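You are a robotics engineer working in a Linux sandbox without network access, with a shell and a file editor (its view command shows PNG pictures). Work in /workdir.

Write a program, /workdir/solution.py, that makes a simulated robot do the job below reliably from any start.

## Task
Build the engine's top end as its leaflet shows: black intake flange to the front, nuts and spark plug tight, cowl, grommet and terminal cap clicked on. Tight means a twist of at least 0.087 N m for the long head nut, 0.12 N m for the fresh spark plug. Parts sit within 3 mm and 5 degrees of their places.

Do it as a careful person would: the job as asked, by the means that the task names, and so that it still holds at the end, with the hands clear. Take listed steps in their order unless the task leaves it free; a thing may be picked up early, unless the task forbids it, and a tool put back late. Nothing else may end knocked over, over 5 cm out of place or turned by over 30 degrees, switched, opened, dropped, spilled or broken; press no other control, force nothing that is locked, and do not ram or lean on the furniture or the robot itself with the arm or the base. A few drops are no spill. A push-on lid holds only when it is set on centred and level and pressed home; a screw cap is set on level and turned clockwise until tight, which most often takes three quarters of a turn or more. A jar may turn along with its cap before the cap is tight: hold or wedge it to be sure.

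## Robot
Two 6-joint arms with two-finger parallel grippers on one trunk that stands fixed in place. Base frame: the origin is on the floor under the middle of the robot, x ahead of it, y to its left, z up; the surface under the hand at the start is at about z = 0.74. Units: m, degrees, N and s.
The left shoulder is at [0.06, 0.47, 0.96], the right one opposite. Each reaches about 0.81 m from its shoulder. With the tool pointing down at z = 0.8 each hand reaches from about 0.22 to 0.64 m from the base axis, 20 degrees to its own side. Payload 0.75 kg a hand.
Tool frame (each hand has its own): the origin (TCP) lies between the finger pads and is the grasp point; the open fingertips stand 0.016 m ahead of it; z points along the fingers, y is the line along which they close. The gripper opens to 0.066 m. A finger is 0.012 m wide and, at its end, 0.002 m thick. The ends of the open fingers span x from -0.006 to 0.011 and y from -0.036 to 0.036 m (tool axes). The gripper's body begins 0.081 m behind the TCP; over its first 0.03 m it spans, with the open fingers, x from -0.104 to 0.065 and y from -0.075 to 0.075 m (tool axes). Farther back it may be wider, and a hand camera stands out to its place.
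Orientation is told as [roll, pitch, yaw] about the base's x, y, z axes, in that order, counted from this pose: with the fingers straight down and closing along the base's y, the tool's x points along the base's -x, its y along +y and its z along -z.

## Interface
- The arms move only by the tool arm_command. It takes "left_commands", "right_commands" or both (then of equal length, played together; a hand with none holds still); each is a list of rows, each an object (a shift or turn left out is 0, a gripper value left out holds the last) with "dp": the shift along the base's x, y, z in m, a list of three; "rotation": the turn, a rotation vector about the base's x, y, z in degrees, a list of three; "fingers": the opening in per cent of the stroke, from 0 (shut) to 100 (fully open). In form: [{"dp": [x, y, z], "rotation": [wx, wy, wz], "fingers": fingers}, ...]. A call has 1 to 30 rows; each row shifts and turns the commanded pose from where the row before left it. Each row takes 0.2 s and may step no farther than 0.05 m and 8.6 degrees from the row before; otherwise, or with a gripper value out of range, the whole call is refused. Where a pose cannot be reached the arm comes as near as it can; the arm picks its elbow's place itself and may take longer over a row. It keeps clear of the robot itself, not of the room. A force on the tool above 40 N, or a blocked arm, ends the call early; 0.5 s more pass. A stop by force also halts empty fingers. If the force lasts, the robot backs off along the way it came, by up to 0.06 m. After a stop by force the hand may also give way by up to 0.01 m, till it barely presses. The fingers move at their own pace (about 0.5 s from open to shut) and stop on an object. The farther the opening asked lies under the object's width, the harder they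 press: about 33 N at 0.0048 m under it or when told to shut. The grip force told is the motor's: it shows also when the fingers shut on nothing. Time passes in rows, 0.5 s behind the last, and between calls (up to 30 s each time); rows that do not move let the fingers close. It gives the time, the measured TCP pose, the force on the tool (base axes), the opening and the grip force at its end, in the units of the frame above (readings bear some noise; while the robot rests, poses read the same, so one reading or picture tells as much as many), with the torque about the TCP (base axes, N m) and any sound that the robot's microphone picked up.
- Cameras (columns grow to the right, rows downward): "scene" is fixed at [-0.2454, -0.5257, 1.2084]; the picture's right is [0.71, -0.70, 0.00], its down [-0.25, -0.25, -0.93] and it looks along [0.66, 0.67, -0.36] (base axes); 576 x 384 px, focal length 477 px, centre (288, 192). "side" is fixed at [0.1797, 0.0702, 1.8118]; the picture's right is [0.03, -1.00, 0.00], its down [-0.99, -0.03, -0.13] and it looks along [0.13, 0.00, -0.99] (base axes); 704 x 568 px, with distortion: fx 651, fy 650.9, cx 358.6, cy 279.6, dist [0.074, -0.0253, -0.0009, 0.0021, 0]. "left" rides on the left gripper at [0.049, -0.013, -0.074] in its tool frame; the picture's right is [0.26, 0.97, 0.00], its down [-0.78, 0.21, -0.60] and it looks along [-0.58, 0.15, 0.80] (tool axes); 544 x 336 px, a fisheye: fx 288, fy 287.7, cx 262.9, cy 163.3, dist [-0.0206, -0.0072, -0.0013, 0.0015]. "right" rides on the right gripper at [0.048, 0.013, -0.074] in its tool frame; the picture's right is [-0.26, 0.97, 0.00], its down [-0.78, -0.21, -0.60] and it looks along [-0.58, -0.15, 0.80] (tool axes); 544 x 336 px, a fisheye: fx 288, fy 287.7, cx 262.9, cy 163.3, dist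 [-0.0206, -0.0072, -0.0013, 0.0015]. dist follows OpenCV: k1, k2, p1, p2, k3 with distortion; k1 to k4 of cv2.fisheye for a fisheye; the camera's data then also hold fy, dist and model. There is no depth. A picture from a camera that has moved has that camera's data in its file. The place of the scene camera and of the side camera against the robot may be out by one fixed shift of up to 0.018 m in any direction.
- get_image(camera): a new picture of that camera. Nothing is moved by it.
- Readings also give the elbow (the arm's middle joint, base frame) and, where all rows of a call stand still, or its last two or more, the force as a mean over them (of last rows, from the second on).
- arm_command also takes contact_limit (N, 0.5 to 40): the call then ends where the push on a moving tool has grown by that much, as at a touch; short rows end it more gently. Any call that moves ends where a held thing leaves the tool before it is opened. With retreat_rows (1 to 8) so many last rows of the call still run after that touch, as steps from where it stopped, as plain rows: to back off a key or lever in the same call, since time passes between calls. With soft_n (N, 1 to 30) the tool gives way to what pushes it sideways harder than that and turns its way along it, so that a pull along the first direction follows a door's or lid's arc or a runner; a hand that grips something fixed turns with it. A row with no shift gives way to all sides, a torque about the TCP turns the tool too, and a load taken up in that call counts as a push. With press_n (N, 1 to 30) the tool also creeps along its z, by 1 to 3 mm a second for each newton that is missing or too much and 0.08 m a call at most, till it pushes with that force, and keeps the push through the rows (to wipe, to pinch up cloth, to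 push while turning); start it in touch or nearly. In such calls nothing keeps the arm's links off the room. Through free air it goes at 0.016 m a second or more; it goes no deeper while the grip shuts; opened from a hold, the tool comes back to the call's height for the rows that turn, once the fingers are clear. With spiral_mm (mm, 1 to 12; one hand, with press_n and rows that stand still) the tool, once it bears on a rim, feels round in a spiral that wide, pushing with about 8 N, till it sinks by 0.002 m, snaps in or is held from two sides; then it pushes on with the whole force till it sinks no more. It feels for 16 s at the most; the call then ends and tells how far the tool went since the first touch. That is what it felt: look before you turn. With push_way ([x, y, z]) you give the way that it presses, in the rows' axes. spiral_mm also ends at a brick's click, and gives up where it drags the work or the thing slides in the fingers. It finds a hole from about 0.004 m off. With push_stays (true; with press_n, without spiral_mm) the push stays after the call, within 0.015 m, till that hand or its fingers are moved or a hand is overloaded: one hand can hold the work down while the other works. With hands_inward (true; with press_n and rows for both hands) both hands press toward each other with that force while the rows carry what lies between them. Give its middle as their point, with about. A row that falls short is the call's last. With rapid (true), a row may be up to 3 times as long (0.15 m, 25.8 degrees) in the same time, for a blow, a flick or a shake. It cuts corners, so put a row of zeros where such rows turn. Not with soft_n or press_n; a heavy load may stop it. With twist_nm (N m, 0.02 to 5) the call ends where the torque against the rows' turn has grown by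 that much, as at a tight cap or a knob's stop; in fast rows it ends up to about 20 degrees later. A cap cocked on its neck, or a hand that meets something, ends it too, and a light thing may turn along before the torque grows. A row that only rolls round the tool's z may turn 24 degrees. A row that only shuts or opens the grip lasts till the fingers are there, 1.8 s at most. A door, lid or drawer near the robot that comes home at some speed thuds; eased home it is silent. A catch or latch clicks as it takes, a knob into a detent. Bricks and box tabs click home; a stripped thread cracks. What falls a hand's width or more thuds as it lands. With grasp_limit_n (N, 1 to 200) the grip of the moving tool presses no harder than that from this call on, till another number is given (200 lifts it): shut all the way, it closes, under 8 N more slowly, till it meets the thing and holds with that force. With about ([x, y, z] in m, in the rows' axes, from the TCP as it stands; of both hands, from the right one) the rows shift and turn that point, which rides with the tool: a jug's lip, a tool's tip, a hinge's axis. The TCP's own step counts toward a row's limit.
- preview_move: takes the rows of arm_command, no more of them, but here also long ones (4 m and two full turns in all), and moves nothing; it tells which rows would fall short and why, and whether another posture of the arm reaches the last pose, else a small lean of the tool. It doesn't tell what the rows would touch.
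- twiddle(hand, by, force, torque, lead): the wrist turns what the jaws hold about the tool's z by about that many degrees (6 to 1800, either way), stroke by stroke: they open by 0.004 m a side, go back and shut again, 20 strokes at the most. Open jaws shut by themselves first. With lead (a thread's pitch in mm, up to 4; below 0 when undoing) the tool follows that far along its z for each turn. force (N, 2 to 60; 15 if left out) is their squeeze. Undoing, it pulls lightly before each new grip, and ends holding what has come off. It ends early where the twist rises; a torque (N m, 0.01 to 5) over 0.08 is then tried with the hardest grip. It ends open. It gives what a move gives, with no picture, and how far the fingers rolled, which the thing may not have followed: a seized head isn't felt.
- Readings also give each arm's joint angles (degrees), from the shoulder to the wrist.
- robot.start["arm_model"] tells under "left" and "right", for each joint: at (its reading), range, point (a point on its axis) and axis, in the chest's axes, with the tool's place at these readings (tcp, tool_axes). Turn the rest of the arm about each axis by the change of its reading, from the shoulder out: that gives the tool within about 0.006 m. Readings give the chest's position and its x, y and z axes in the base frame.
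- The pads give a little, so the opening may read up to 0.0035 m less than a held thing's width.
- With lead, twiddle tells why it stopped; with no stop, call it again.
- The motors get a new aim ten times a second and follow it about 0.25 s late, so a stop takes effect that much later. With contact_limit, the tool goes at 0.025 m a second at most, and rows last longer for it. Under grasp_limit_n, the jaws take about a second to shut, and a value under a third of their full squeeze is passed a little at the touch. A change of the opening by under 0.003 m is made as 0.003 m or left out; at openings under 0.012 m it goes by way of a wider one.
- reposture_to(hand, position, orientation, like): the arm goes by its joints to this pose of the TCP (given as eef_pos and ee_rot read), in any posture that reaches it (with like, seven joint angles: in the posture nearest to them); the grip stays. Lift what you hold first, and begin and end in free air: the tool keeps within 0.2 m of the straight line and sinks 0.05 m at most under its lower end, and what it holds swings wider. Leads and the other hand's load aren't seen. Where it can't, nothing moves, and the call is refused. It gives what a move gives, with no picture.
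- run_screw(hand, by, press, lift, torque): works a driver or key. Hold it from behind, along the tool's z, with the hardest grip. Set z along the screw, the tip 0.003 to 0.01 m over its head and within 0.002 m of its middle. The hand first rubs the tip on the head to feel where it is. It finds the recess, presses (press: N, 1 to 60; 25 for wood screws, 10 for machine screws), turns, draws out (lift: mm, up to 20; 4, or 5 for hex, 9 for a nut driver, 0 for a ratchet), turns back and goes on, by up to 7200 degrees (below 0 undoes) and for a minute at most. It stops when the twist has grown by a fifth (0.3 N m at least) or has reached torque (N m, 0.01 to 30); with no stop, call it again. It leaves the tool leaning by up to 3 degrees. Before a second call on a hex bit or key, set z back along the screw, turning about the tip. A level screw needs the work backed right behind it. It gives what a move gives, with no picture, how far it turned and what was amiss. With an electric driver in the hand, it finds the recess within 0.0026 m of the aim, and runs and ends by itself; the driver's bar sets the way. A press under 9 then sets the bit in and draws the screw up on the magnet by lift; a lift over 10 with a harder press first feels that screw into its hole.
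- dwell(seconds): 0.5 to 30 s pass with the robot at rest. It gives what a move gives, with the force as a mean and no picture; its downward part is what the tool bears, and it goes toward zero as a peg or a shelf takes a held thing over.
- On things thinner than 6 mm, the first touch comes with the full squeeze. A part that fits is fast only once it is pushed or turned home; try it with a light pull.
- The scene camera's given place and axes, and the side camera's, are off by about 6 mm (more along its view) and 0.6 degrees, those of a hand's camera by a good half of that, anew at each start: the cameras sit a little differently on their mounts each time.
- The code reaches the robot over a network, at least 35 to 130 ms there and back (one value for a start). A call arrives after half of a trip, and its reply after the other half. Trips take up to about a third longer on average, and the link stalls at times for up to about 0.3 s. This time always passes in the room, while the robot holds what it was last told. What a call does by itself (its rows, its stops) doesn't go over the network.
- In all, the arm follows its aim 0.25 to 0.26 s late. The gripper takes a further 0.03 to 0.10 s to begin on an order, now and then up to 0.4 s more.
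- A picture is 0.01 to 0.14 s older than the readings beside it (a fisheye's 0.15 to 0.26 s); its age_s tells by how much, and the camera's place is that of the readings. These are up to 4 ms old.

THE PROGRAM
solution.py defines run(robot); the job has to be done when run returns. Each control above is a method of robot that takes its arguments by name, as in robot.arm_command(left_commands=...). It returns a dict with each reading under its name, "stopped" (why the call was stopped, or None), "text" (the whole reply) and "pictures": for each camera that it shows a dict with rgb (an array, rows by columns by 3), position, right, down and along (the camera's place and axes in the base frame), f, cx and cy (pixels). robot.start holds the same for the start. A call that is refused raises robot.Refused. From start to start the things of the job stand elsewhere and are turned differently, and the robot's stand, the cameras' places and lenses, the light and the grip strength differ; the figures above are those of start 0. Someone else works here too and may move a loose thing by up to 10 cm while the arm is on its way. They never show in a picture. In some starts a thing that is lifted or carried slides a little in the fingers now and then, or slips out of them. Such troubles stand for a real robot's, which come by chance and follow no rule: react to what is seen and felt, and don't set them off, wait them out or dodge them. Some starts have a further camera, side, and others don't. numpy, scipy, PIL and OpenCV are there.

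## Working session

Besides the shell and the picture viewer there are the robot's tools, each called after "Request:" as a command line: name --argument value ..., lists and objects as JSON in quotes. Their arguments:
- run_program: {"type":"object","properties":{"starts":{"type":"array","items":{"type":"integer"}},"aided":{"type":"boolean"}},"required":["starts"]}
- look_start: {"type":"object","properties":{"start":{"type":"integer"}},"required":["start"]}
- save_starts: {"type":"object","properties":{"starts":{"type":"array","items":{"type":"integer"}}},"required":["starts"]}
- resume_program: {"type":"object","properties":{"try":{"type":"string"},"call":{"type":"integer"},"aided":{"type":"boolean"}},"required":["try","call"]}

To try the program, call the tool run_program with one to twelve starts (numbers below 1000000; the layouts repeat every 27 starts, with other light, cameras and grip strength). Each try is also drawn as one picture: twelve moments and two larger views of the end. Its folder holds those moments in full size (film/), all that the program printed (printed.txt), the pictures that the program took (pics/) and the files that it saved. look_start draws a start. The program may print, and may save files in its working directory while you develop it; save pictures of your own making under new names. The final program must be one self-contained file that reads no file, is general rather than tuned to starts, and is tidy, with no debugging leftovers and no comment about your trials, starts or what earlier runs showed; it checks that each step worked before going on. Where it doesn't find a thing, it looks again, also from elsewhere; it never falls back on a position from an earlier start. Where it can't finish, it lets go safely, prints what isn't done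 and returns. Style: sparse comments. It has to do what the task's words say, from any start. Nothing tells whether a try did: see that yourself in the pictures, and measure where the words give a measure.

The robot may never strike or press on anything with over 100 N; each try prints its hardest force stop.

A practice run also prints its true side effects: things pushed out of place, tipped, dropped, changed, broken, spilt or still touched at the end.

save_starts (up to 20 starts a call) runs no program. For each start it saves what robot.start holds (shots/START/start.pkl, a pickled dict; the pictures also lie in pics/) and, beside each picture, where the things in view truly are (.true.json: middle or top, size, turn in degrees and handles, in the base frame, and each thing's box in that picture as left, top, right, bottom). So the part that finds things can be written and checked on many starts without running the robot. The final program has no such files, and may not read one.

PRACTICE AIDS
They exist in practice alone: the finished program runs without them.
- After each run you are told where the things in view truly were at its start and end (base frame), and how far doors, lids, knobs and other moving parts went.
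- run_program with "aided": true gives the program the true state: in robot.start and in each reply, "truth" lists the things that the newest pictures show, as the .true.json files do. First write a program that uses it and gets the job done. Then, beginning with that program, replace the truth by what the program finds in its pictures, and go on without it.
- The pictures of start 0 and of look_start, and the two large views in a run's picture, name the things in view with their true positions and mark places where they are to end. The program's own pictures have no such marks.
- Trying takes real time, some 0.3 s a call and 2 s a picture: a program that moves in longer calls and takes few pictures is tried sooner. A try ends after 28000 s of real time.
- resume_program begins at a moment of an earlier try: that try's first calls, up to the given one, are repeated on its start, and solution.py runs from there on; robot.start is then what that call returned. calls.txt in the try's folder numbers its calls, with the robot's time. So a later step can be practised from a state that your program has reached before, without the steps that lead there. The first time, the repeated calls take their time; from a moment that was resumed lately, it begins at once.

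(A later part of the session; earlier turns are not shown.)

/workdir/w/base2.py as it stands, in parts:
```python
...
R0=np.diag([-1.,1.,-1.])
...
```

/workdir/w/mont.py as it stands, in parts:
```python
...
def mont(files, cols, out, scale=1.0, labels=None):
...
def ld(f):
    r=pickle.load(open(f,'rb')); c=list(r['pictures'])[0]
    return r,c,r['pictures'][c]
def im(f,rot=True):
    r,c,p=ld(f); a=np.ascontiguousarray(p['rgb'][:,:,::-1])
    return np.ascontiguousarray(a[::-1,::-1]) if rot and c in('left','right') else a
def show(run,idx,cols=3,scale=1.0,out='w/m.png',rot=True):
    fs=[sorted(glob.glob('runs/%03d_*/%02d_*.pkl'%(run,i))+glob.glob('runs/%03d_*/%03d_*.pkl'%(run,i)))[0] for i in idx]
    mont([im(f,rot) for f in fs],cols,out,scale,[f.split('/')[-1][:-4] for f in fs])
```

Request:
run_program --starts '[0]' --aided true

```text
start 0: the program ran to its end; ended at 504 s after 483 calls; force stops 0; side effects: none; picture: runs/007_start0/film.png
truly, at the start (base frame, m): base gasket middle [0.305, 0.3, 0.756], turned -90.0 degrees; cylinder barrel middle [0.309, 0.404, 0.764], turned -166.0 degrees; copper head gasket middle [0.304, 0.21, 0.756], turned -88.0 degrees; cylinder head middle [0.531, 0.213, 0.754], turned 114.0 degrees; head washer middle [0.281, -0.141, 0.747], turned -85.0 degrees; head washer middle [0.285, -0.173, 0.756], turned -90.0 degrees; head washer middle [0.284, -0.205, 0.747], turned -88.0 degrees; head washer middle [0.285, -0.251, 0.751], turned -88.0 degrees; long head nut middle [0.427, -0.07, 0.748], turned -81.0 degrees; long head nut middle [0.264, -0.065, 0.748], turned -127.0 degrees; long head nut middle [0.351, -0.142, 0.748], turned -102.0 degrees; long head nut middle [0.319, -0.155,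 0.748], turned -92.0 degrees; fresh spark plug middle [0.415, -0.12, 0.767], turned -90.0 degrees; red cowl middle [0.45, -0.223, 0.761], turned 48.0 degrees; cowl grommet middle [0.507, -0.106, 0.747], turned -97.0 degrees; terminal cap middle [0.56, -0.138, 0.756], turned -68.0 degrees
truly, at the end (base frame, m): base gasket middle [0.305, 0.3, 0.756], turned -90.0 degrees; cylinder barrel middle [0.309, 0.404, 0.764], turned -166.0 degrees; copper head gasket middle [0.304, 0.21, 0.756], turned -88.0 degrees; cylinder head middle [0.531, 0.213, 0.754], turned 114.0 degrees; head washer middle [0.281, -0.141, 0.747], turned -85.0 degrees; head washer middle [0.285, -0.173, 0.756], turned -90.0 degrees; head washer middle [0.284, -0.205, 0.747], turned -88.0 degrees; head washer middle [0.285, -0.251, 0.751], turned -88.0 degrees; long head nut middle [0.427, -0.07, 0.748], turned -81.0 degrees; long head nut middle [0.264, -0.065, 0.748], turned -127.0 degrees; long head nut middle [0.351, -0.142, 0.748], turned -102.0 degrees; long head nut middle [0.319, -0.155, 0.748], turned -92.0 degrees; fresh spark plug middle [0.415, -0.12, 0.767], turned -90.0 degrees; red cowl middle [0.45, -0.223, 0.761], turned 48.0 degrees; cowl grommet middle [0.507, -0.106, 0.747], turned -97.0 degrees; terminal cap middle [0.56, -0.138, 0.756], turned -68.0 degrees
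 0.2322 0.803 ] [ 29.  28. 113.  -0.   4.  -0.]
UNREACHABLE right [ 0.3444 -0.1495  0.801 ] [ 48.  20. 125.   0.   4.  -0.]
UNREACHABLE right [ 0.279 -0.181  0.802] [ 53.  12. 140.  -0.  -2.   0.]
UNREACHABLE right [ 0.278  -0.2471  0.802 ] [ 46.   7. 150.  -0.  -7.   0.]
joint 0
NOTE {'left_mean force': [1.66, -0.31, 0.18], 'right_mean force': [3.34, 4.62, -0.93]}
0.00:-0.01 0.03:0.03 0.06:0.16 0.09:0.16 0.12:0.16 0.15:0.16 0.18:0.28 0.21:0.28 0.24:0.28 0.27:0.32 0.30:0.29 0.33:0.29 0.36:0.29 0.39:0.29 0.42:0.33 0.45:0.33 0.48:0.42 0.51:0.42 0.54:0.47 0.57:0.47 0.60:0.60 0.57:0.60 0.54:0.60 0.51:0.60 0.48:0.60 0.45:0.60 0.42:0.58 0.39:0.60 0.36:0.60 0.33:0.60 0.30:0.60 0.27:0.60 0.24:0.53 0.21:0.51 0.18:0.51 0.15:0.51 0.12:0.39 0.09:0.39 0.06:0.39 0.03:0.39 -0.00:0.24 -0.03:0.24 -0.06:0.24 -0.09:0.14 -0.12:0.14 -0.15:0.14 -0.18:0.06 -0.21:0.06 -0.24:0.01 -0.27:0.01 -0.30:0.01 -0.33:-0.07 -0.36:-0.07 -0.39:-0.14
others [-0.14 -0.13 -0.02 -0.22 -0.07 -0.63] [ 0.6  -0.    0.15  0.51  0.24  0.42]
joint 1
NOTE {'left_mean force': [1.73, -0.53, 0.1], 'right_mean force': [3.55, 4.07, -0.85]}
0.00:-0.19 0.10:-0.18 0.20:-0.19 0.30:-0.17 0.40:-0.17 0.50:-0.15 0.60:-0.15 0.70:-0.15 0.80:-0.15 0.90:-0.15 1.00:-0.19 1.10:-0.15 1.20:-0.15 1.30:-0.15 1.40:-0.17 1.50:-0.10 1.60:-0.11 1.70:-0.11 1.80:-0.12 1.90:0.28 2.00:0.30 1.90:0.30 1.80:0.31 1.70:0.32 1.60:0.32 1.50:0.32 1.40:0.29 1.30:0.31 1.20:0.25 1.10:0.22 1.00:0.23 0.90:0.23 0.80:0.31 0.70:0.32 0.60:0.31 0.50:0.28 0.40:0.28 0.30:0.18 0.20:0.07 0.10:0.05 -0.00:-0.05 -0.10:-0.22 -0.20:-0.41 -0.30:-0.46 -0.40:-0.45 -0.50:-0.53 -0.60:-0.79 -0.70:-0.81 -0.80:-0.80 -0.90:-0.92 -1.00:-1.02 -1.10:-1.33 -1.20:-1.33 -1.30:-1.42
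others [-0.02 -1.42  0.13 -0.4  -0.53 -0.35] [0.19 0.32 0.54 0.34 0.27 0.39]
joint 2
NOTE {'left_mean force': [1.68, -0.67, 0.32], 'right_mean force': [-0.76, -0.77, 0.07]}
0.00:0.47 0.06:0.46 0.12:0.46 0.18:0.46 0.24:0.57 0.30:0.57 0.36:0.72 0.42:0.72 0.48:0.72 0.54:0.96 0.60:0.97 0.66:1.01 0.72:1.01 0.78:1.26 0.84:1.22 0.90:1.22 0.96:1.22 1.02:1.37 1.08:1.37 1.14:1.37 1.20:1.47 1.14:1.47 1.08:1.58 1.02:1.49 0.96:1.40 0.90:1.30 0.84:1.36 0.78:1.33 0.72:1.27 0.66:1.33 0.60:1.33 0.54:1.33 0.48:1.30 0.42:1.30 0.36:1.12 0.30:0.85 0.24:0.85 0.18:0.87 0.12:0.80 0.06:0.80 -0.00:0.80 -0.06:0.80 -0.12:0.65 -0.18:0.65 -0.24:0.53 -0.30:0.53 -0.36:0.55 -0.42:0.57 -0.48:0.57 -0.54:0.42 -0.60:0.42 -0.66:0.20 -0.72:0.13 -0.78:0.01
others [ 0.12 -1.47  0.01 -0.34 -0.31 -0.63] [ 0.21 -1.4   1.58  0.53  0.52  0.62]
```

```bash
cd /workdir; ls runs/007_start0/*.pkl | xargs -n1 basename | tr '\n' ' '; grep UNREACH runs/007_start0/printed.txt | wc -l; python3 -c "
import sys; sys.path.insert(0,'w')
from mont import *
show(7,[1,2,3,4,5,6,8,9,10],3,1.1)
"
```

```text
00_barrel.pkl 01_barrel.pkl 02_barrel.pkl 03_barrel.pkl 04_barrel.pkl 05_barrel.pkl 06_barrel.pkl 07_gask.pkl 08_gask.pkl 09_gask.pkl 10_gask.pkl 11_gask.pkl 12_gask.pkl 13_cop.pkl 14_cop.pkl 15_cop.pkl 16_cop.pkl 17_cop.pkl 18_cop.pkl 19_cop.pkl 20_head.pkl 21_head.pkl 22_head.pkl 23_head.pkl 24_head.pkl 25_head.pkl 26_head.pkl 27_cowl.pkl 28_cowl.pkl 29_cowl.pkl 30_cowl.pkl 31_cowl.pkl 32_grom.pkl 33_grom.pkl 34_grom.pkl 35_grom.pkl 36_grom.pkl 37_cap.pkl 38_cap.pkl 39_cap.pkl 40_cap.pkl 41_cap.pkl 42_plug.pkl 43_plug.pkl 44_plug.pkl 45_plug.pkl 46_plug.pkl 47_nut.pkl 48_nut.pkl 49_nut.pkl 50_nut.pkl 51_wash.pkl 52_wash.pkl 53_wash.pkl 54_wash.pkl 55_wash.pkl 56_wash.pkl 57_wash.pkl 58_wash.pkl 59_eng.pkl 60_eng.pkl 61_eng.pkl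 62_eng.pkl 63_eng.pkl 64_eng.pkl 65_eng.pkl 66_leaf.pkl 67_leaf.pkl 68_eng.pkl 69_sc.pkl 70_sd.pkl 8
```

View /workdir/w/m.png

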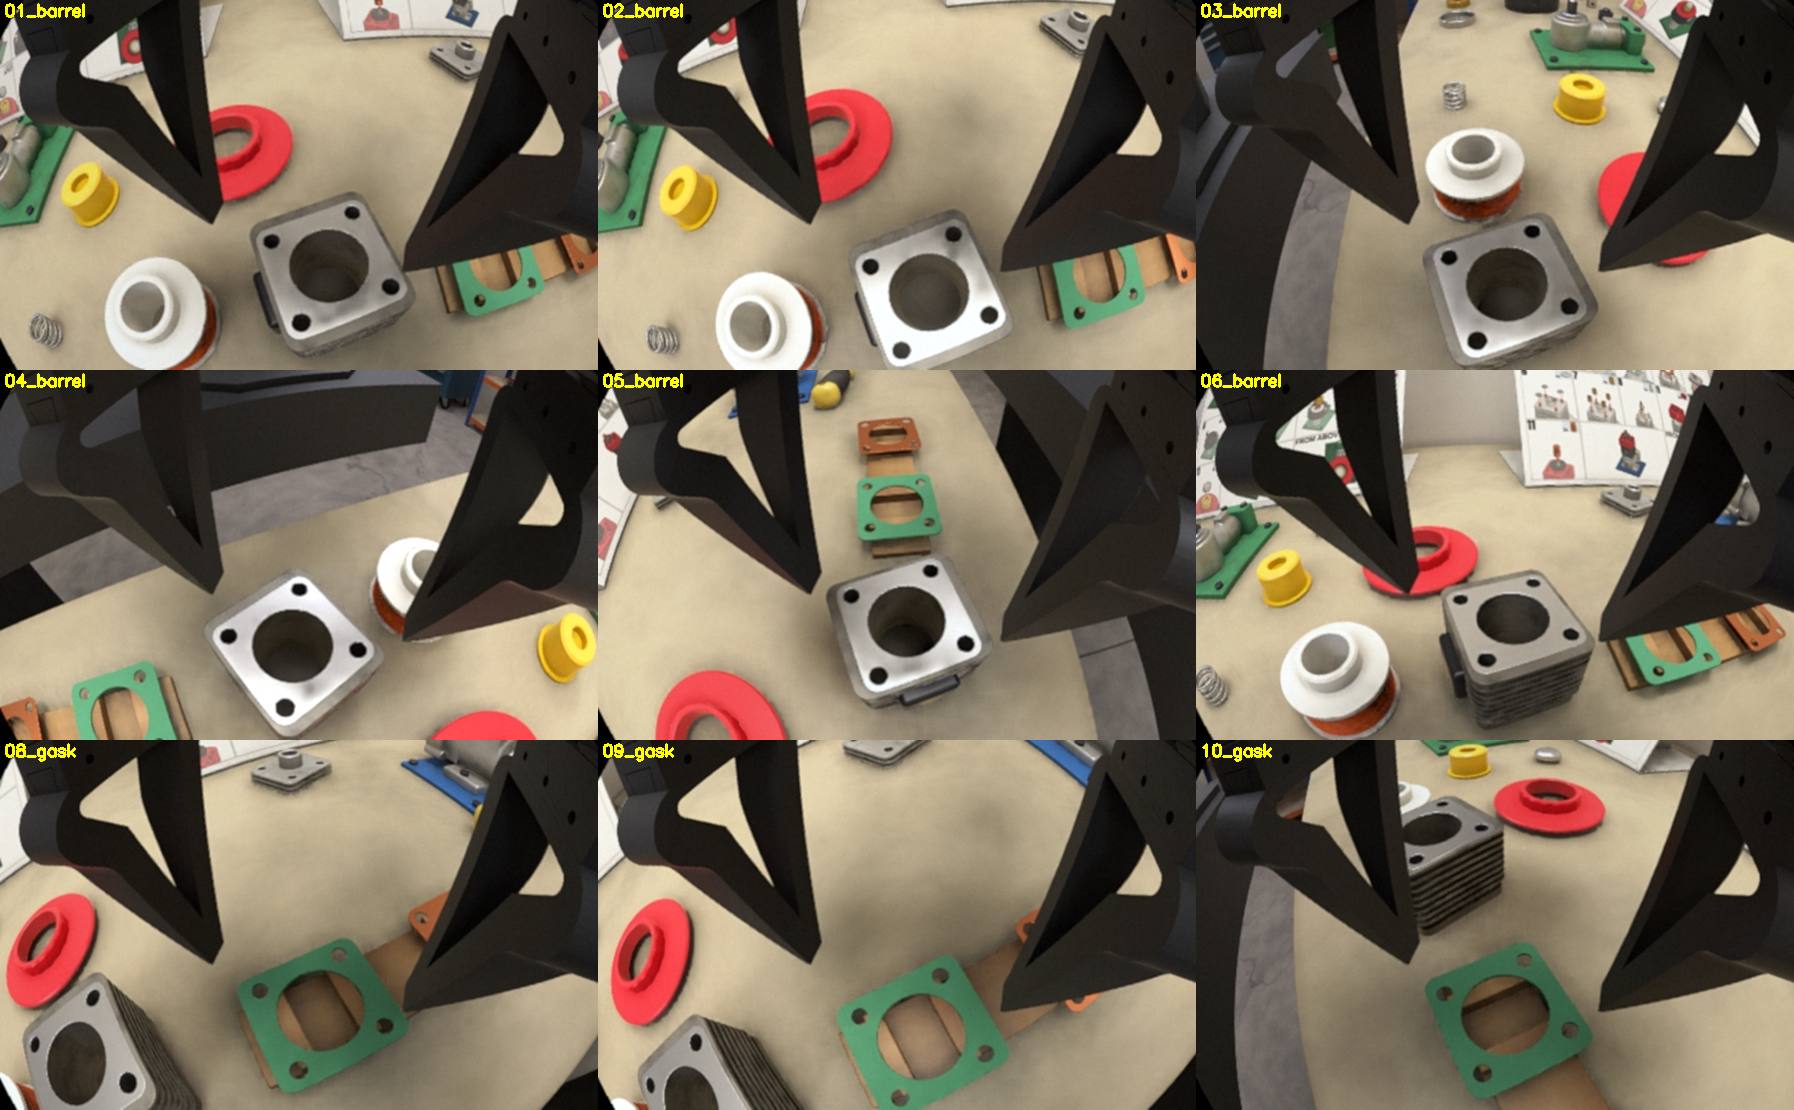

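```bash
cd /workdir && cat >> w/mont.py <<'EOF'
def crops(run,idx,box,cols=4,scale=2.0,out='w/m.png'):
    fs=[sorted(glob.glob('runs/%03d_*/%02d_*.pkl'%(run,i))+glob.glob('runs/%03d_*/%03d_*.pkl'%(run,i)))[0] for i in idx]
    ims=[]
    for f in fs:
        a=im(f); x0,y0,x1,y1=box
        if ld(f)[1]=='right': x0,x1=x0-40,x1-40
        ims.append(a[y0:y1,x0:x1])
    mont(ims,cols,out,scale,[f.split('/')[-1][:-4] for f in fs])
EOF
python3 -c "
import sys; sys.path.insert(0,'w')
from mont import *
crops(7,[14,19,21,22,25,26,28,29,30,31,33,36,38,41,43,46,48,52,53,56],(170,130,420,336),5,1.55)
"
```

```text
(no output)
```

View /workdir/w/m.png

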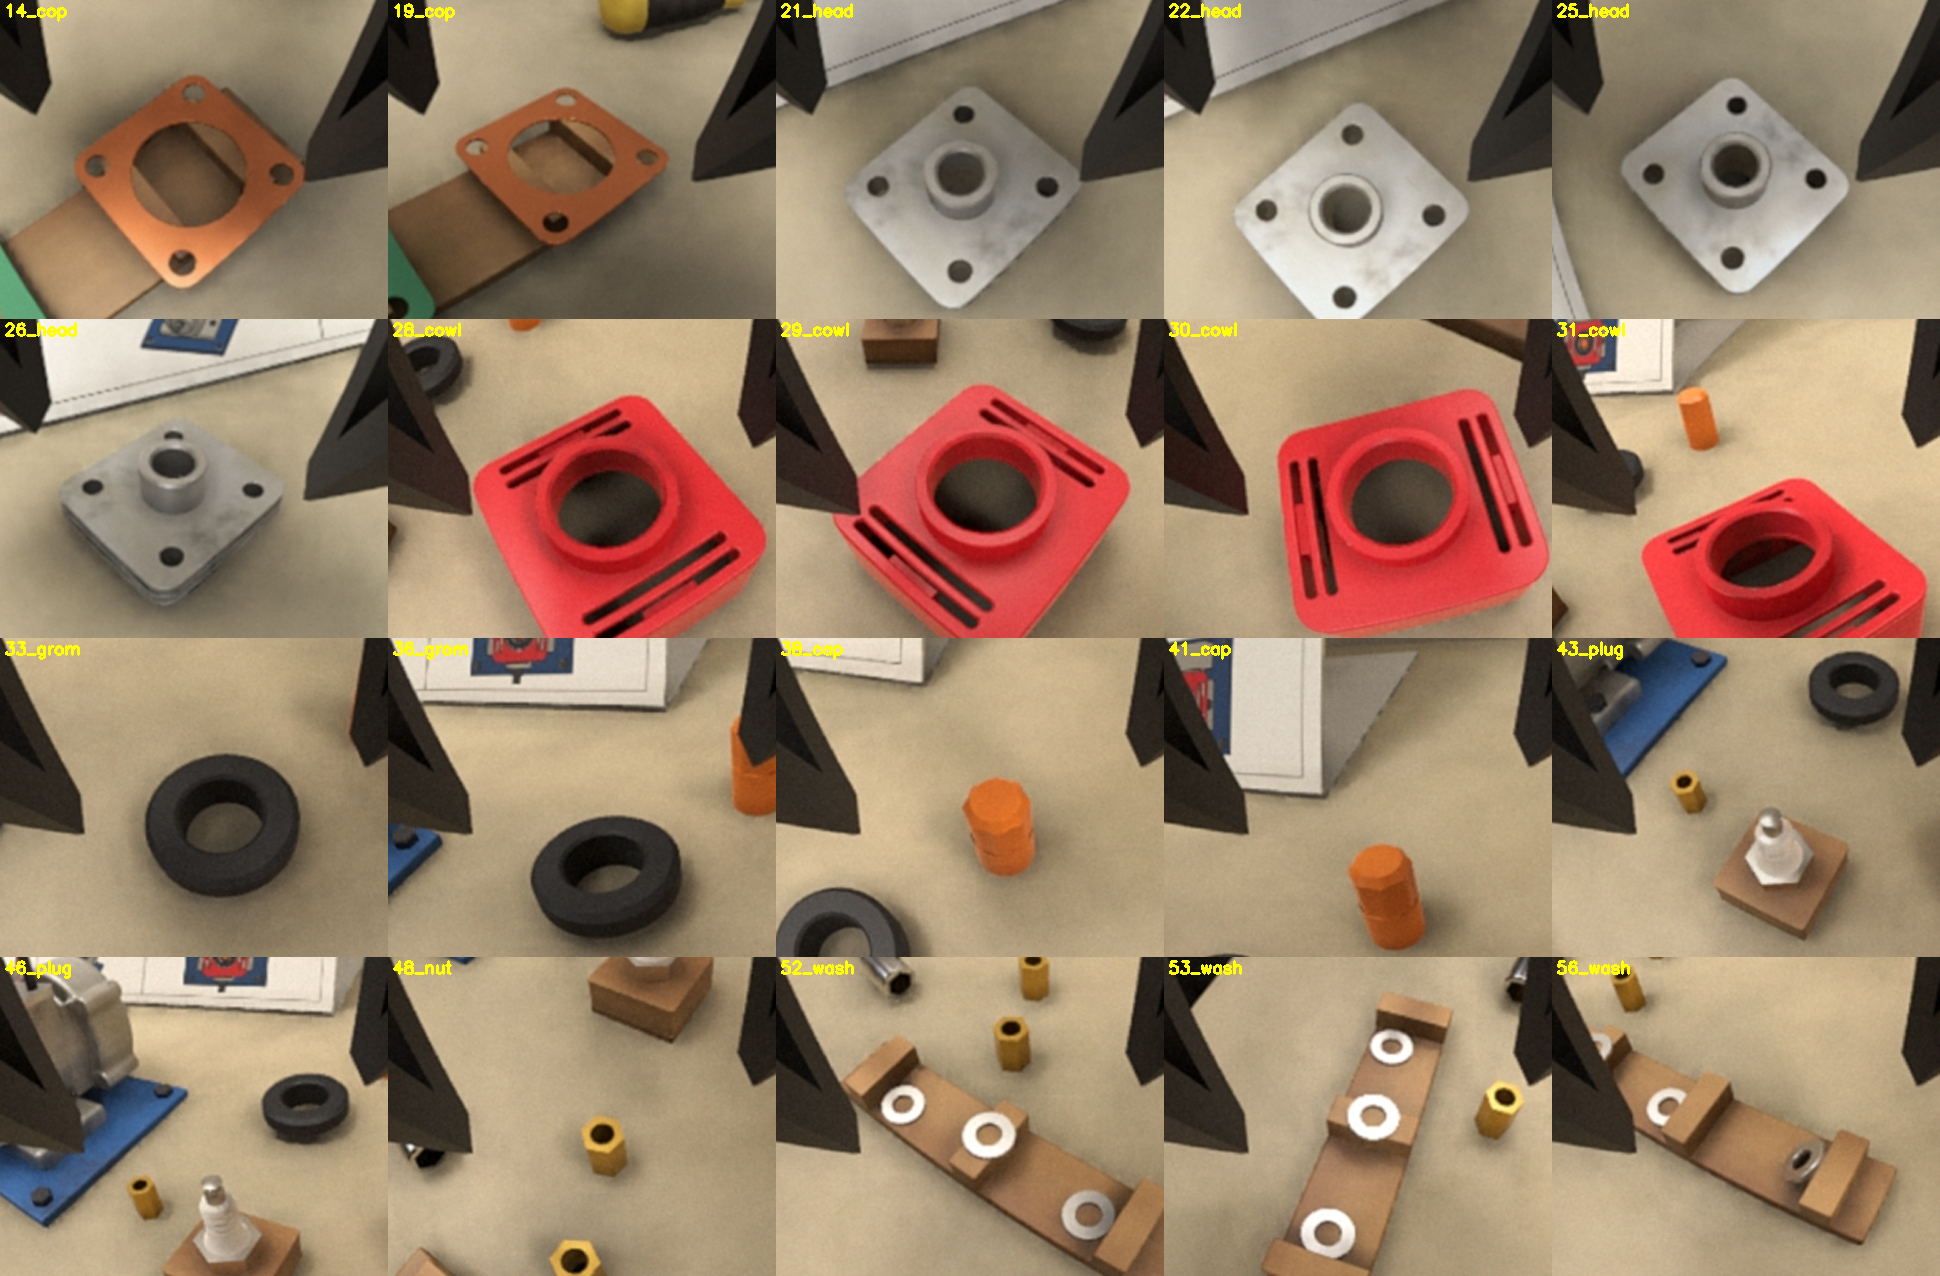

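```bash
cd /workdir && python3 -c "
import sys; sys.path.insert(0,'w')
from mont import *
a=im('runs/007_start0/66_leaf.pkl'); b=im('runs/007_start0/67_leaf.pkl'); c=im('runs/007_start0/61_eng.pkl',False); d=im('runs/007_start0/62_eng.pkl',False)
mont([a[:,100:444],b[:,100:444],c[:,100:444],d[:,100:444]],2,'w/m.png',2.2)
"
```

```text
(no output)
```

View /workdir/w/m.png

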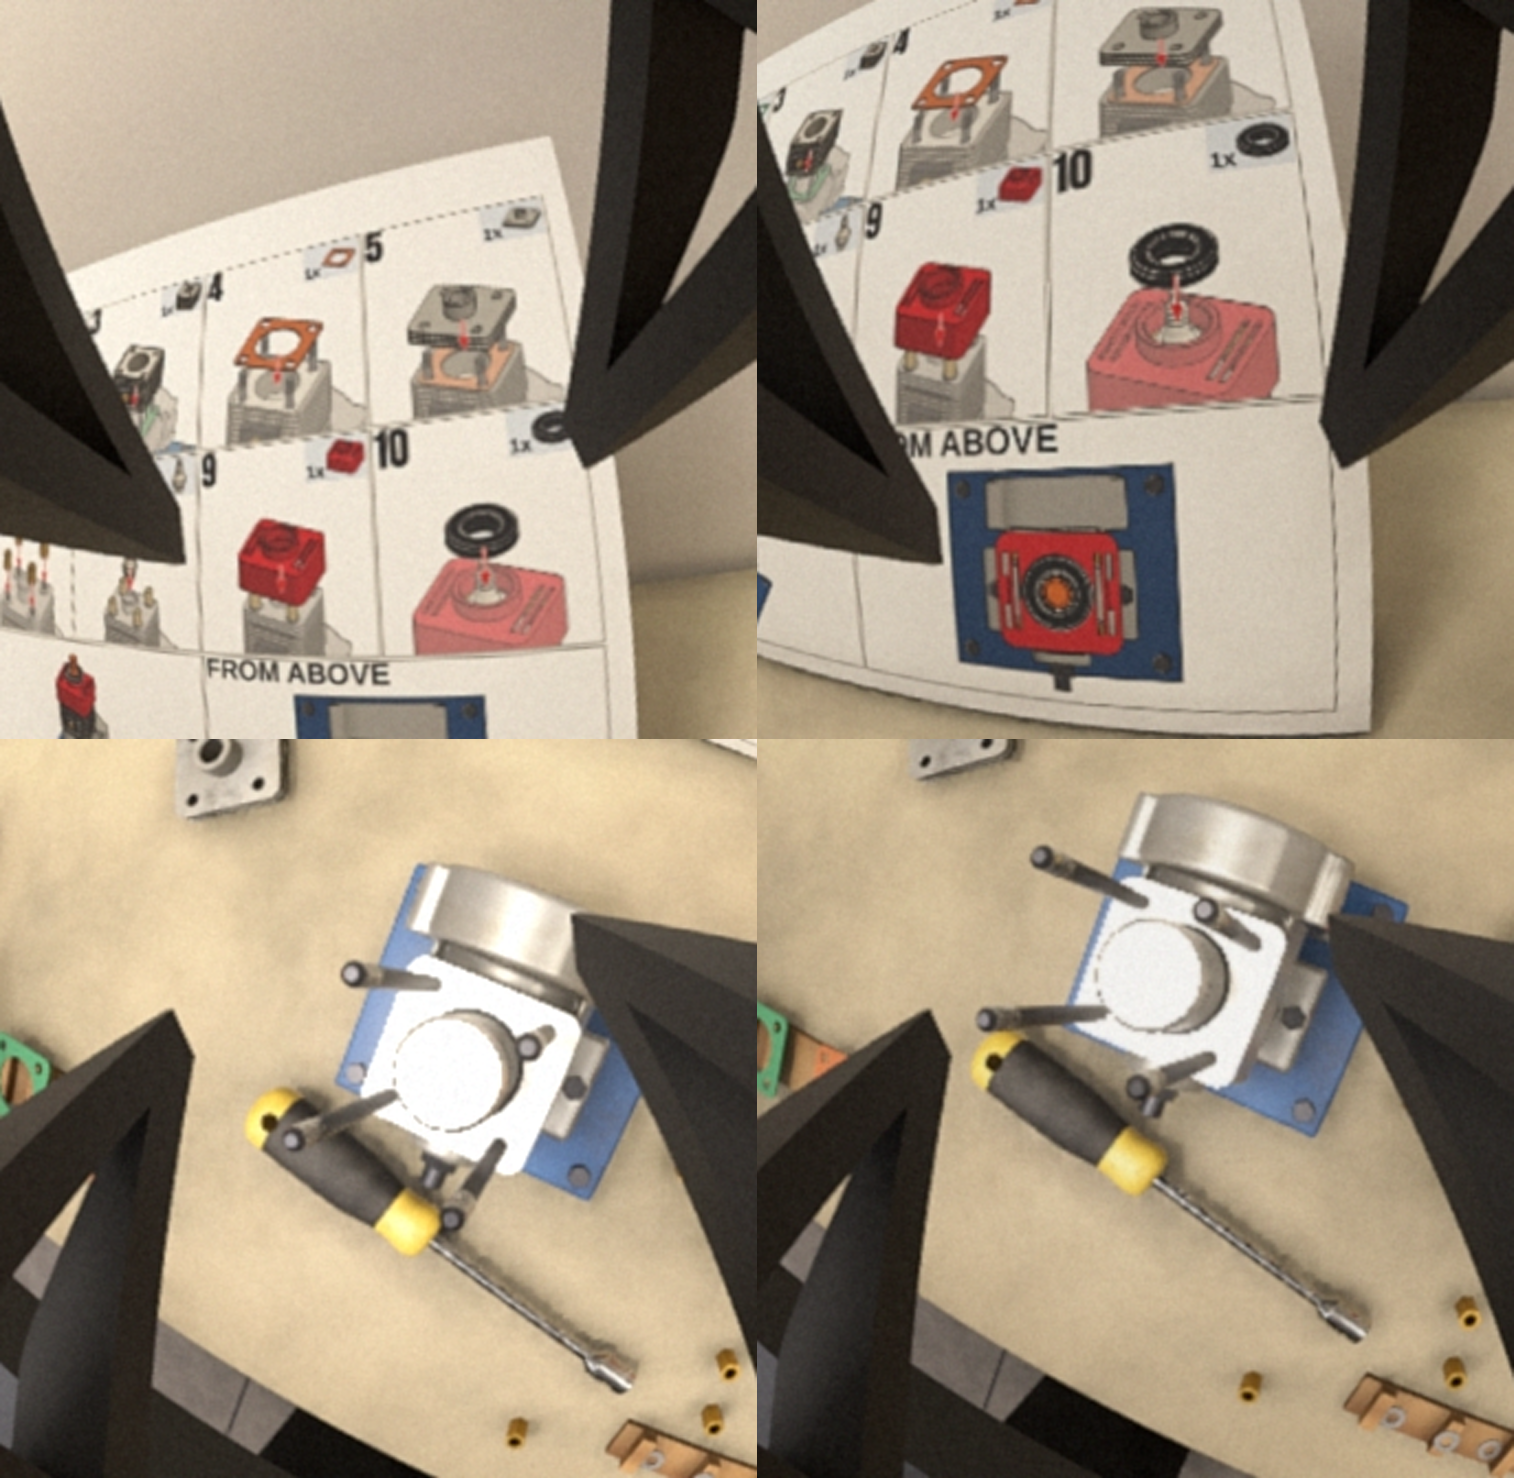

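```bash
cd /workdir && cat > w/fit0.py <<'EOF'
import numpy as np, cv2, pickle, glob
from scipy.spatial.transform import Rotation as Rot
from scipy.ndimage import map_coordinates
np.set_printoptions(precision=3,suppress=True,linewidth=200)
def rv(w): return Rot.from_rotvec(w).as_matrix()
def Rz(a): c,s=np.cos(a),np.sin(a); return np.array([[c,-s,0],[s,c,0],[0,0,1]])
class V:
    def __init__(s,run,i):
        f=sorted(glob.glob('runs/%03d_*/%02d_*.pkl'%(run,i))+glob.glob('runs/%03d_*/%03d_*.pkl'%(run,i)))[0]
        s.r=r=pickle.load(open(f,'rb')); s.h=list(r['pictures'])[0]; s.p=p=r['pictures'][s.h]
        s.rgb=p['rgb']; s.R0=np.c_[p['right'],p['down'],p['along']]; u,_,vt=np.linalg.svd(s.R0); s.R0=u@vt; s.t0=np.array(p['position'])*1e3
        s.R=s.R0.copy(); s.t=s.t0.copy(); s.name='%d_%d'%(run,i)
        s.img=cv2.GaussianBlur(np.sqrt(s.rgb.astype(np.float32)+8)*16,(0,0),0.6)
        s.mask=MASK.get(s.h) if r[s.h+'_finger_gap']>0.06 else None
    def proj(s,P,d=np.zeros(6)):
        R=rv(d[:3]*1e-2)@s.R; X=(P-s.t-d[3:])@R; p=s.p
        r=np.hypot(X[...,0],X[...,1])+1e-9; th=np.arctan2(r,X[...,2]); k=p['dist']; t2=th*th
        g=th*(1+t2*(k[0]+t2*(k[1]+t2*(k[2]+t2*k[3]))))/r
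        return np.stack([p['f']*X[...,0]*g+p['cx']+OFF,p['fy']*X[...,1]*g+p['cy']+OFF],-1)
    def ray(s,uv):
        p=s.p; x=(np.array(uv,float)-[p['cx']+OFF,p['cy']+OFF])/[p['f'],p['fy']]; rd=np.linalg.norm(x,axis=-1,keepdims=True); th=rd.copy(); k=p['dist']
        for _ in range(6): t2=th*th; th=rd/(1+t2*(k[0]+t2*(k[1]+t2*(k[2]+t2*k[3]))))
        return np.concatenate([x/rd*np.sin(th),np.cos(th)],-1)@s.R.T
    def onz(s,uv,z):
        d=s.ray(uv); return s.t+d*((z-s.t[2])/d[...,2:3])
    def step(s,d): s.R=rv(d[:3]*1e-2)@s.R; s.t=s.t+d[3:]
    def samp(s,uv): return cv2.remap(s.img,uv[...,0].astype(np.float32),uv[...,1].astype(np.float32),cv2.INTER_CUBIC,borderMode=cv2.BORDER_REPLICATE)
    def ok(s,uv):
        o=(uv[:,0]>3)&(uv[:,0]<540)&(uv[:,1]>3)&(uv[:,1]<332)
        if s.mask is not None:
            i=np.clip(uv.round().astype(int),0,[543,335]); o&=~s.mask[i[:,1],i[:,0]]
        return o
    def rect(s,c,yaw,half,res=0.2,ax=None):
        g=np.arange(-half,half,res); X,Y=np.meshgrid(g,-g); A=Rz(yaw) if ax is None else ax
        uv=s.proj(c+X[...,None]*A[:,0]+Y[...,None]*A[:,1]).astype(np.float32)
        return cv2.remap(s.rgb[:,:,::-1],uv[...,0],uv[...,1],cv2.INTER_CUBIC)
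OFF=0.0
MASK={}
try: MASK=pickle.load(open('w/mask.pkl','rb'))
except Exception: pass
def circle(c,r,n=24):
    a=np.arange(n)*2*np.pi/n
    return np.c_[c[0]+r*np.cos(a),c[1]+r*np.sin(a),np.full(n,c[2])],np.c_[-np.sin(a),np.cos(a),0*a]
def seg(a,b,n=10):
    a=np.array(a,float);b=np.array(b,float);t=(np.arange(n)+.5)/n
    return a+t[:,None]*(b-a),np.tile((b-a)/np.linalg.norm(b-a),(n,1))
def rrect(c,wx,wy,r,n=12):
    L=[];x=wx/2;y=wy/2
    for k,(a,b) in enumerate([(x,y),(y,x),(x,y),(y,x)]):
        P,T=seg([a,-b+r,0],[a,b-r,0],n); t=(np.arange(4)+.5)*np.pi/8
        P=np.r_[P,np.c_[a-r+r*np.cos(t),b-r+r*np.sin(t),0*t]];T=np.r_[T,np.c_[-np.sin(t),np.cos(t),0*t]]
        M=Rz(k*np.pi/2); L.append((P@M.T+c,T@M.T))
    return cat(L)
def cyl(x,y,r,z0,z1,eye,n=10):
    d=np.array([eye[0]-x,eye[1]-y]);D=np.linalg.norm(d);d/=D;c=min(r/D,1);s=np.sqrt(1-c*c);L=[]
    for g in(1,-1):
        p=np.array([x,y])+r*(c*d+g*s*np.array([-d[1],d[0]])); L.append(seg([*p,z0],[*p,z1],n) if g>0 else seg([*p,z1],[*p,z0],n))
    return cat(L)
def cat(L): return np.concatenate([l[0] for l in L]),np.concatenate([l[1] for l in L])
def normals(v,P,T):
    uv=v.proj(P); t=v.proj(P+T*.2)-uv; t/=np.linalg.norm(t,axis=1,keepdims=True)+1e-9
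    return uv,np.c_[t[:,1],-t[:,0]]
def search(v,uv,n,rng,thr=4):
    o=np.arange(-rng-1,rng+1.01,.5); t=np.c_[-n[:,1],n[:,0]]
    S=sum(v.samp(uv[:,None]+o[None,:,None]*n[:,None]+k*t[:,None]) for k in(-1,0,1))/3
    G=np.linalg.norm(S[:,2:]-S[:,:-2],axis=2); o=o[1:-1]
    pk=(G[:,1:-1]>=G[:,2:])&(G[:,1:-1]>=G[:,:-2])
    sc=np.where(pk,np.sqrt(G[:,1:-1])*np.exp(-.5*(o[1:-1]/(rng*.8))**2),0); i=sc.argmax(1)+1; a=np.arange(len(i))
    l,c,r=G[a,i-1],G[a,i],G[a,i+1]; off=o[i]+.25*(l-r)/(l-2*c+r-1e-9)
    return np.clip(off,-rng-1,rng+1),(sc.max(1)>0)*np.clip((c-thr)/12,0,1)
def coarse(v,P,T,R=40):
    uv,n=normals(v,P,T); gx=cv2.Sobel(v.img,-1,1,0)/8; gy=cv2.Sobel(v.img,-1,0,1)/8
    k=np.hypot(gx,gy).argmax(2)[...,None]; gx=np.take_along_axis(gx,k,2)[...,0]; gy=np.take_along_axis(gy,k,2)[...,0]
    m=np.hypot(gx,gy); w=np.minimum(m,6)/(m+1e-6)
    if v.mask is not None: w=w*~v.mask
    A=np.pad(cv2.GaussianBlur(np.dstack([(gx*gx-gy*gy)/(m+1e-6)*w,2*gx*gy/(m+1e-6)*w]),(0,0),1.5),((400,400),(400,400),(0,0)))
    S=np.zeros((2*R+1,2*R+1))
    for (x,y),(a,b) in zip(np.clip(uv.round().astype(int),-300,[800,600])+400,n): S+=A[y-R:y+R+1,x-R:x+R+1]@[a*a-b*b,2*a*b]
    y,x=np.unravel_index(S.argmax(),S.shape); c=uv.mean(0); a=v.ray(c); b=v.ray(c+[x-R,y-R]); v.R=rv(np.cross(b,a))@v.R
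def bundle(views,model,par,free,rngs=(6,4,3,2,2,1.5,1.5),sr=5.,st=15.,vis=None,fixcam=False):
    for rng in rngs:
        nf=len(free); N=nf+6*len(views); H=np.eye(N)*1e-3; g=np.zeros(N); st_=[]
        for k,v in enumerate(views):
            P,T=model(par,v); uv,n=normals(v,P,T); off,w=search(v,uv,n,rng); w=w*v.ok(uv)
            if vis: w=w*vis(par,v,P)
            Jm=np.zeros((len(P),N))
            for i,f in enumerate(free): Jm[:,i]=((v.proj(model({**par,f:par[f]+.01},v)[0])-uv)*n).sum(1)/.01
            for i in range(6): Jm[:,nf+6*k+i]=((v.proj(P,np.eye(6)[i]*.01)-uv)*n).sum(1)/.01
            ww=w/(1+(off/(rng*.3))**2)/(.25*rng)**2
            H+=Jm.T@(Jm*ww[:,None]); g+=Jm.T@(ww*off)
            e=np.r_[Rot.from_matrix(v.R@v.R0.T).as_rotvec()*100,v.t-v.t0]; pw=1/np.r_[[sr*1.745]*3,[st]*3]**2
            if fixcam: e=e*0; pw=pw*0+1e8
            sl=slice(nf+6*k,nf+6*k+6); H[sl,sl]+=np.diag(pw); g[sl]-=pw*e
            v.dbg=(uv,n,off,w); v.rms=np.median(np.abs(off[w>.3])) if (w>.3).any() else 9
        d=np.linalg.solve(H,g)
        for i,f in enumerate(free): par[f]+=d[i]
        for k,v in enumerate(views): v.step(d[nf+6*k:nf+6*k+6])
    C=np.linalg.inv(H)
    print(' '.join('%s=%.2f(%.2f)'%(f,par[f],C[i,i]**.5) for i,f in enumerate(free)))
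def report(views):
    for v in views: print(v.name,v.h,'med %.2f'%v.rms,'n',(v.dbg[3]>.3).sum(),'rot',Rot.from_matrix(v.R@v.R0.T).as_rotvec(degrees=True).round(2),'t',(v.t-v.t0).round(1))
def draw(v,scale=3,pad=15,P=None,size=None):
    uv,n,off,w=v.dbg
    if P is not None: uv=v.proj(P); w=np.ones(len(uv))
    c=np.clip(uv,0,[543,335]); x0,y0=np.maximum(c.min(0)-pad,0).astype(int); x1,y1=(c.max(0)+pad).astype(int)
    if size: scale=size/max(min(x1,544)-x0,min(y1,336)-y0)
    a=cv2.resize(v.rgb[y0:y1,x0:x1,::-1],None,fx=scale,fy=scale,interpolation=cv2.INTER_CUBIC)
    for p,k in zip(uv,w): cv2.circle(a,tuple((((p-[x0,y0]+.5)*scale-.5)*16).astype(int)),20,(0,255,0) if k>.3 else (255,0,255),-1,cv2.LINE_AA,4)
    return np.ascontiguousarray(a[::-1,::-1])
EOF
cat > w/t1.py <<'EOF'
import sys; sys.path.insert(0,'w')
from fit0 import *; from mont import mont
import fit0
M={}
for h,idx in (('left',range(0,27)),('right',range(27,69))):
    A=np.array([V(7,i).rgb.max(2) for i in idx]); m=np.percentile(A,75,axis=0)<85
    M[h]=cv2.dilate(m.astype(np.uint8),np.ones((7,7)))>0
pickle.dump(M,open('w/mask.pkl','wb')); fit0.MASK.update(M)
def gask(c,yaw):
    def m(p,v):
        L=[rrect([0,0,0],p['wx'],p['wy'],p['rc']),circle([0,0,0],p['R'],32)]+[circle([a*p['sx'],b*p['sy'],0],p['r'],12) for a in(1,-1) for b in(1,-1)]
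        P,T=cat(L); M=Rz(np.radians(yaw)); return P@M.T+c,T@M.T
    return m
ims=[]
for idx,c,yaw,par,free in ((range(13,20),[304,210,756],2,dict(wx=54,wy=54,rc=6,R=17,sx=20,sy=20,r=3.5),['rc','R','sx','sy','r']),
    (range(7,13),[305,300,756.5],0,dict(wx=56,wy=60,rc=6,R=17,sx=20,sy=20,r=3.5),['wy','rc','R','sx','sy','r']),
    (range(0,7),[309,404,788],-76,dict(wx=54,wy=54,rc=6,R=16,sx=20,sy=20,r=3.3),['wx','wy','rc','R','r'])):
    vs=[V(7,i) for i in idx]; m=gask(np.array(c),yaw)
    for v in vs: coarse(v,*m(par,v))
    bundle(vs,m,par,[],rngs=(8,6,5,4)); bundle(vs,m,par,free); report(vs); ims+=[draw(v,size=380) for v in vs[1:5]]
mont(ims,4,'w/m.png')
EOF
python3 w/t1.py
```

```text
rc=6.33(0.09) R=17.61(0.02) sx=20.04(0.02) sy=20.00(0.02) r=3.69(0.01)
7_13 left med 0.14 n 139 rot [ 3.58 -1.37 -6.11] t [1.8 4.4 4. ]
7_14 left med 0.18 n 137 rot [ 2.74 -1.17 -6.68] t [1.2 6.  3.2]
7_15 left med 0.11 n 135 rot [ 3.02 -1.13 -6.32] t [1.4 3.9 4.4]
7_16 left med 0.23 n 130 rot [ 2.77 -1.45 -6.75] t [-8.2 -1.4 -0.5]
7_17 left med 0.16 n 142 rot [ 2.6  -1.09 -6.6 ] t [-2.6 -9.3  1.1]
7_18 left med 0.10 n 144 rot [ 3.01 -1.15 -6.67] t [ 8.7 -3.5  5.5]
7_19 left med 0.21 n 134 rot [ 3.37 -1.79 -6.85] t [-1.3  4.8  0.8]

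wy=60.00(0.09) rc=6.42(0.11) R=18.89(0.02) sx=20.01(0.03) sy=20.01(0.03) r=3.59(0.02)
7_7 left med 0.19 n 143 rot [ 3.47 -0.99 -6.22] t [0.1 5.1 4. ]
7_8 left med 0.42 n 131 rot [ 2.37 -1.95 -6.25] t [-2.9  6.1  2.3]
7_9 left med 0.14 n 135 rot [ 2.61 -0.14 -6.58] t [1.6 5.  5.4]
7_10 left med 0.19 n 143 rot [ 2.52 -0.33 -6.88] t [-6.7 -3.2  1. ]
7_11 left med 0.18 n 140 rot [ 3.04 -0.26 -6.85] t [ -0.1 -11.3   1.2]
7_12 left med 0.16 n 144 rot [ 3.03 -0.03 -6.76] t [10.3 -2.3  6.3]

wx=53.65(0.06) wy=53.65(0.06) rc=5.98(0.10) R=17.02(0.02) r=3.44(0.02)
7_0 left med 0.12 n 144 rot [ 3.6   0.09 -5.79] t [-3.4  8.3  4.2]
7_1 left med 0.71 n 79 rot [-0.63 -1.15  1.15] t [-5.1  8.4 -2.8]
7_2 left med 0.18 n 142 rot [ 3.37  0.78 -6.26] t [-1.6  6.   5.4]
7_3 left med 0.19 n 144 rot [ 3.13  0.4  -6.58] t [-6.1 -2.8  0.8]
7_4 left med 0.13 n 144 rot [ 2.57  0.1  -6.41] t [ 1.4 -5.9  3. ]
7_5 left med 0.57 n 76 rot [ 2.36 -1.14 -0.57] t [-1.8  3.7  0.9]
7_6 left med 0.97 n 88 rot [1.13 0.65 2.04] t [-2.3 -4.3 -1.7]
```

View /workdir/w/m.png

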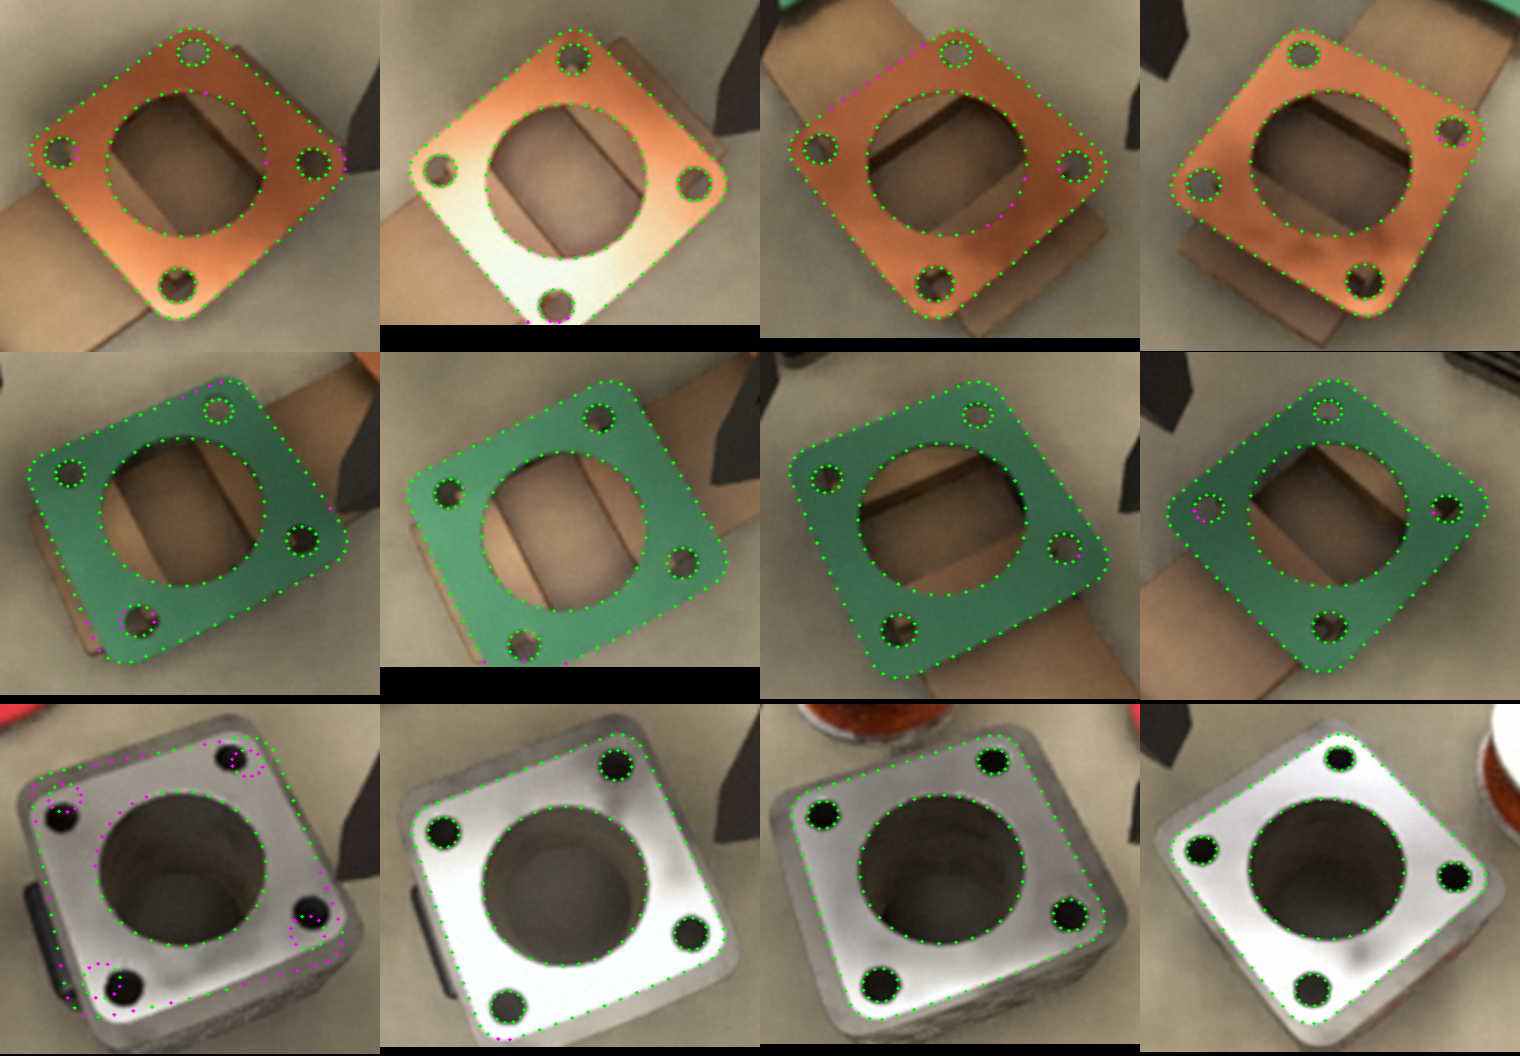

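```bash
cd /workdir && cat > w/t2.py <<'EOF'
import sys; sys.path.insert(0,'w')
from fit0 import *; from mont import mont
from scipy.optimize import least_squares
# clicked (unrotated pixel) in 7_61 / 7_62 from the 2.2x montage
def px(x,y,k): return [(x-757*k)/2.2+100-.27,(y-739)/2.2-.27]
obs={61:dict(top=[px(353,974,0),px(529,1047,0),px(293,1139,0),px(452,1218,0)],base=[px(436,983,0),px(547,1031,0),px(392,1098,0),px(499,1145,0)],plate=[px(418,865,0),None,px(336,1084,0),px(586,1200,0)]),
     62:dict(top=[px(1042,857,1),px(1206,911,1),px(987,1020,1),px(1137,1087,1)],base=[px(1143,901,1),px(1255,943,1),px(1103,1013,1),px(1211,1058,1)],plate=[None,px(1408,904,1),px(1066,1021,1),px(1312,1137,1)])}
vs={i:V(7,i) for i in obs}
S=np.array([[1,1],[1,-1],[-1,1],[-1,-1]])
def res(x):
    r=[]
    for k,(i,o) in enumerate(obs.items()):
        d=x[6+6*k:12+6*k]
        for nm,P in (('top',np.c_[S*20+[450,30],[x[0]]*4]),('base',np.c_[S*20+[450,30],[x[1]]*4]),('plate',np.c_[S*x[2:4]+[450+x[4],30],[744]*4])):
            for p,u in zip(P,o[nm]):
                if u is not None: r+=list(vs[i].proj(p,d)-u)
        r+=list(d/30)
    return np.array(r+[x[5]])
s=least_squares(res,np.r_[880,810,55,60,10,0,np.zeros(12)]); print(s.x,np.abs(s.fun).max())
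EOF
python3 w/t2.py
```

```text
[891.143 817.231  54.392  63.413   9.774   0.      0.188   3.762  -0.986  13.697  -3.629  -6.354   0.949   4.371  -0.418  15.128  -4.837  -6.338] 1.1326768036504404
```

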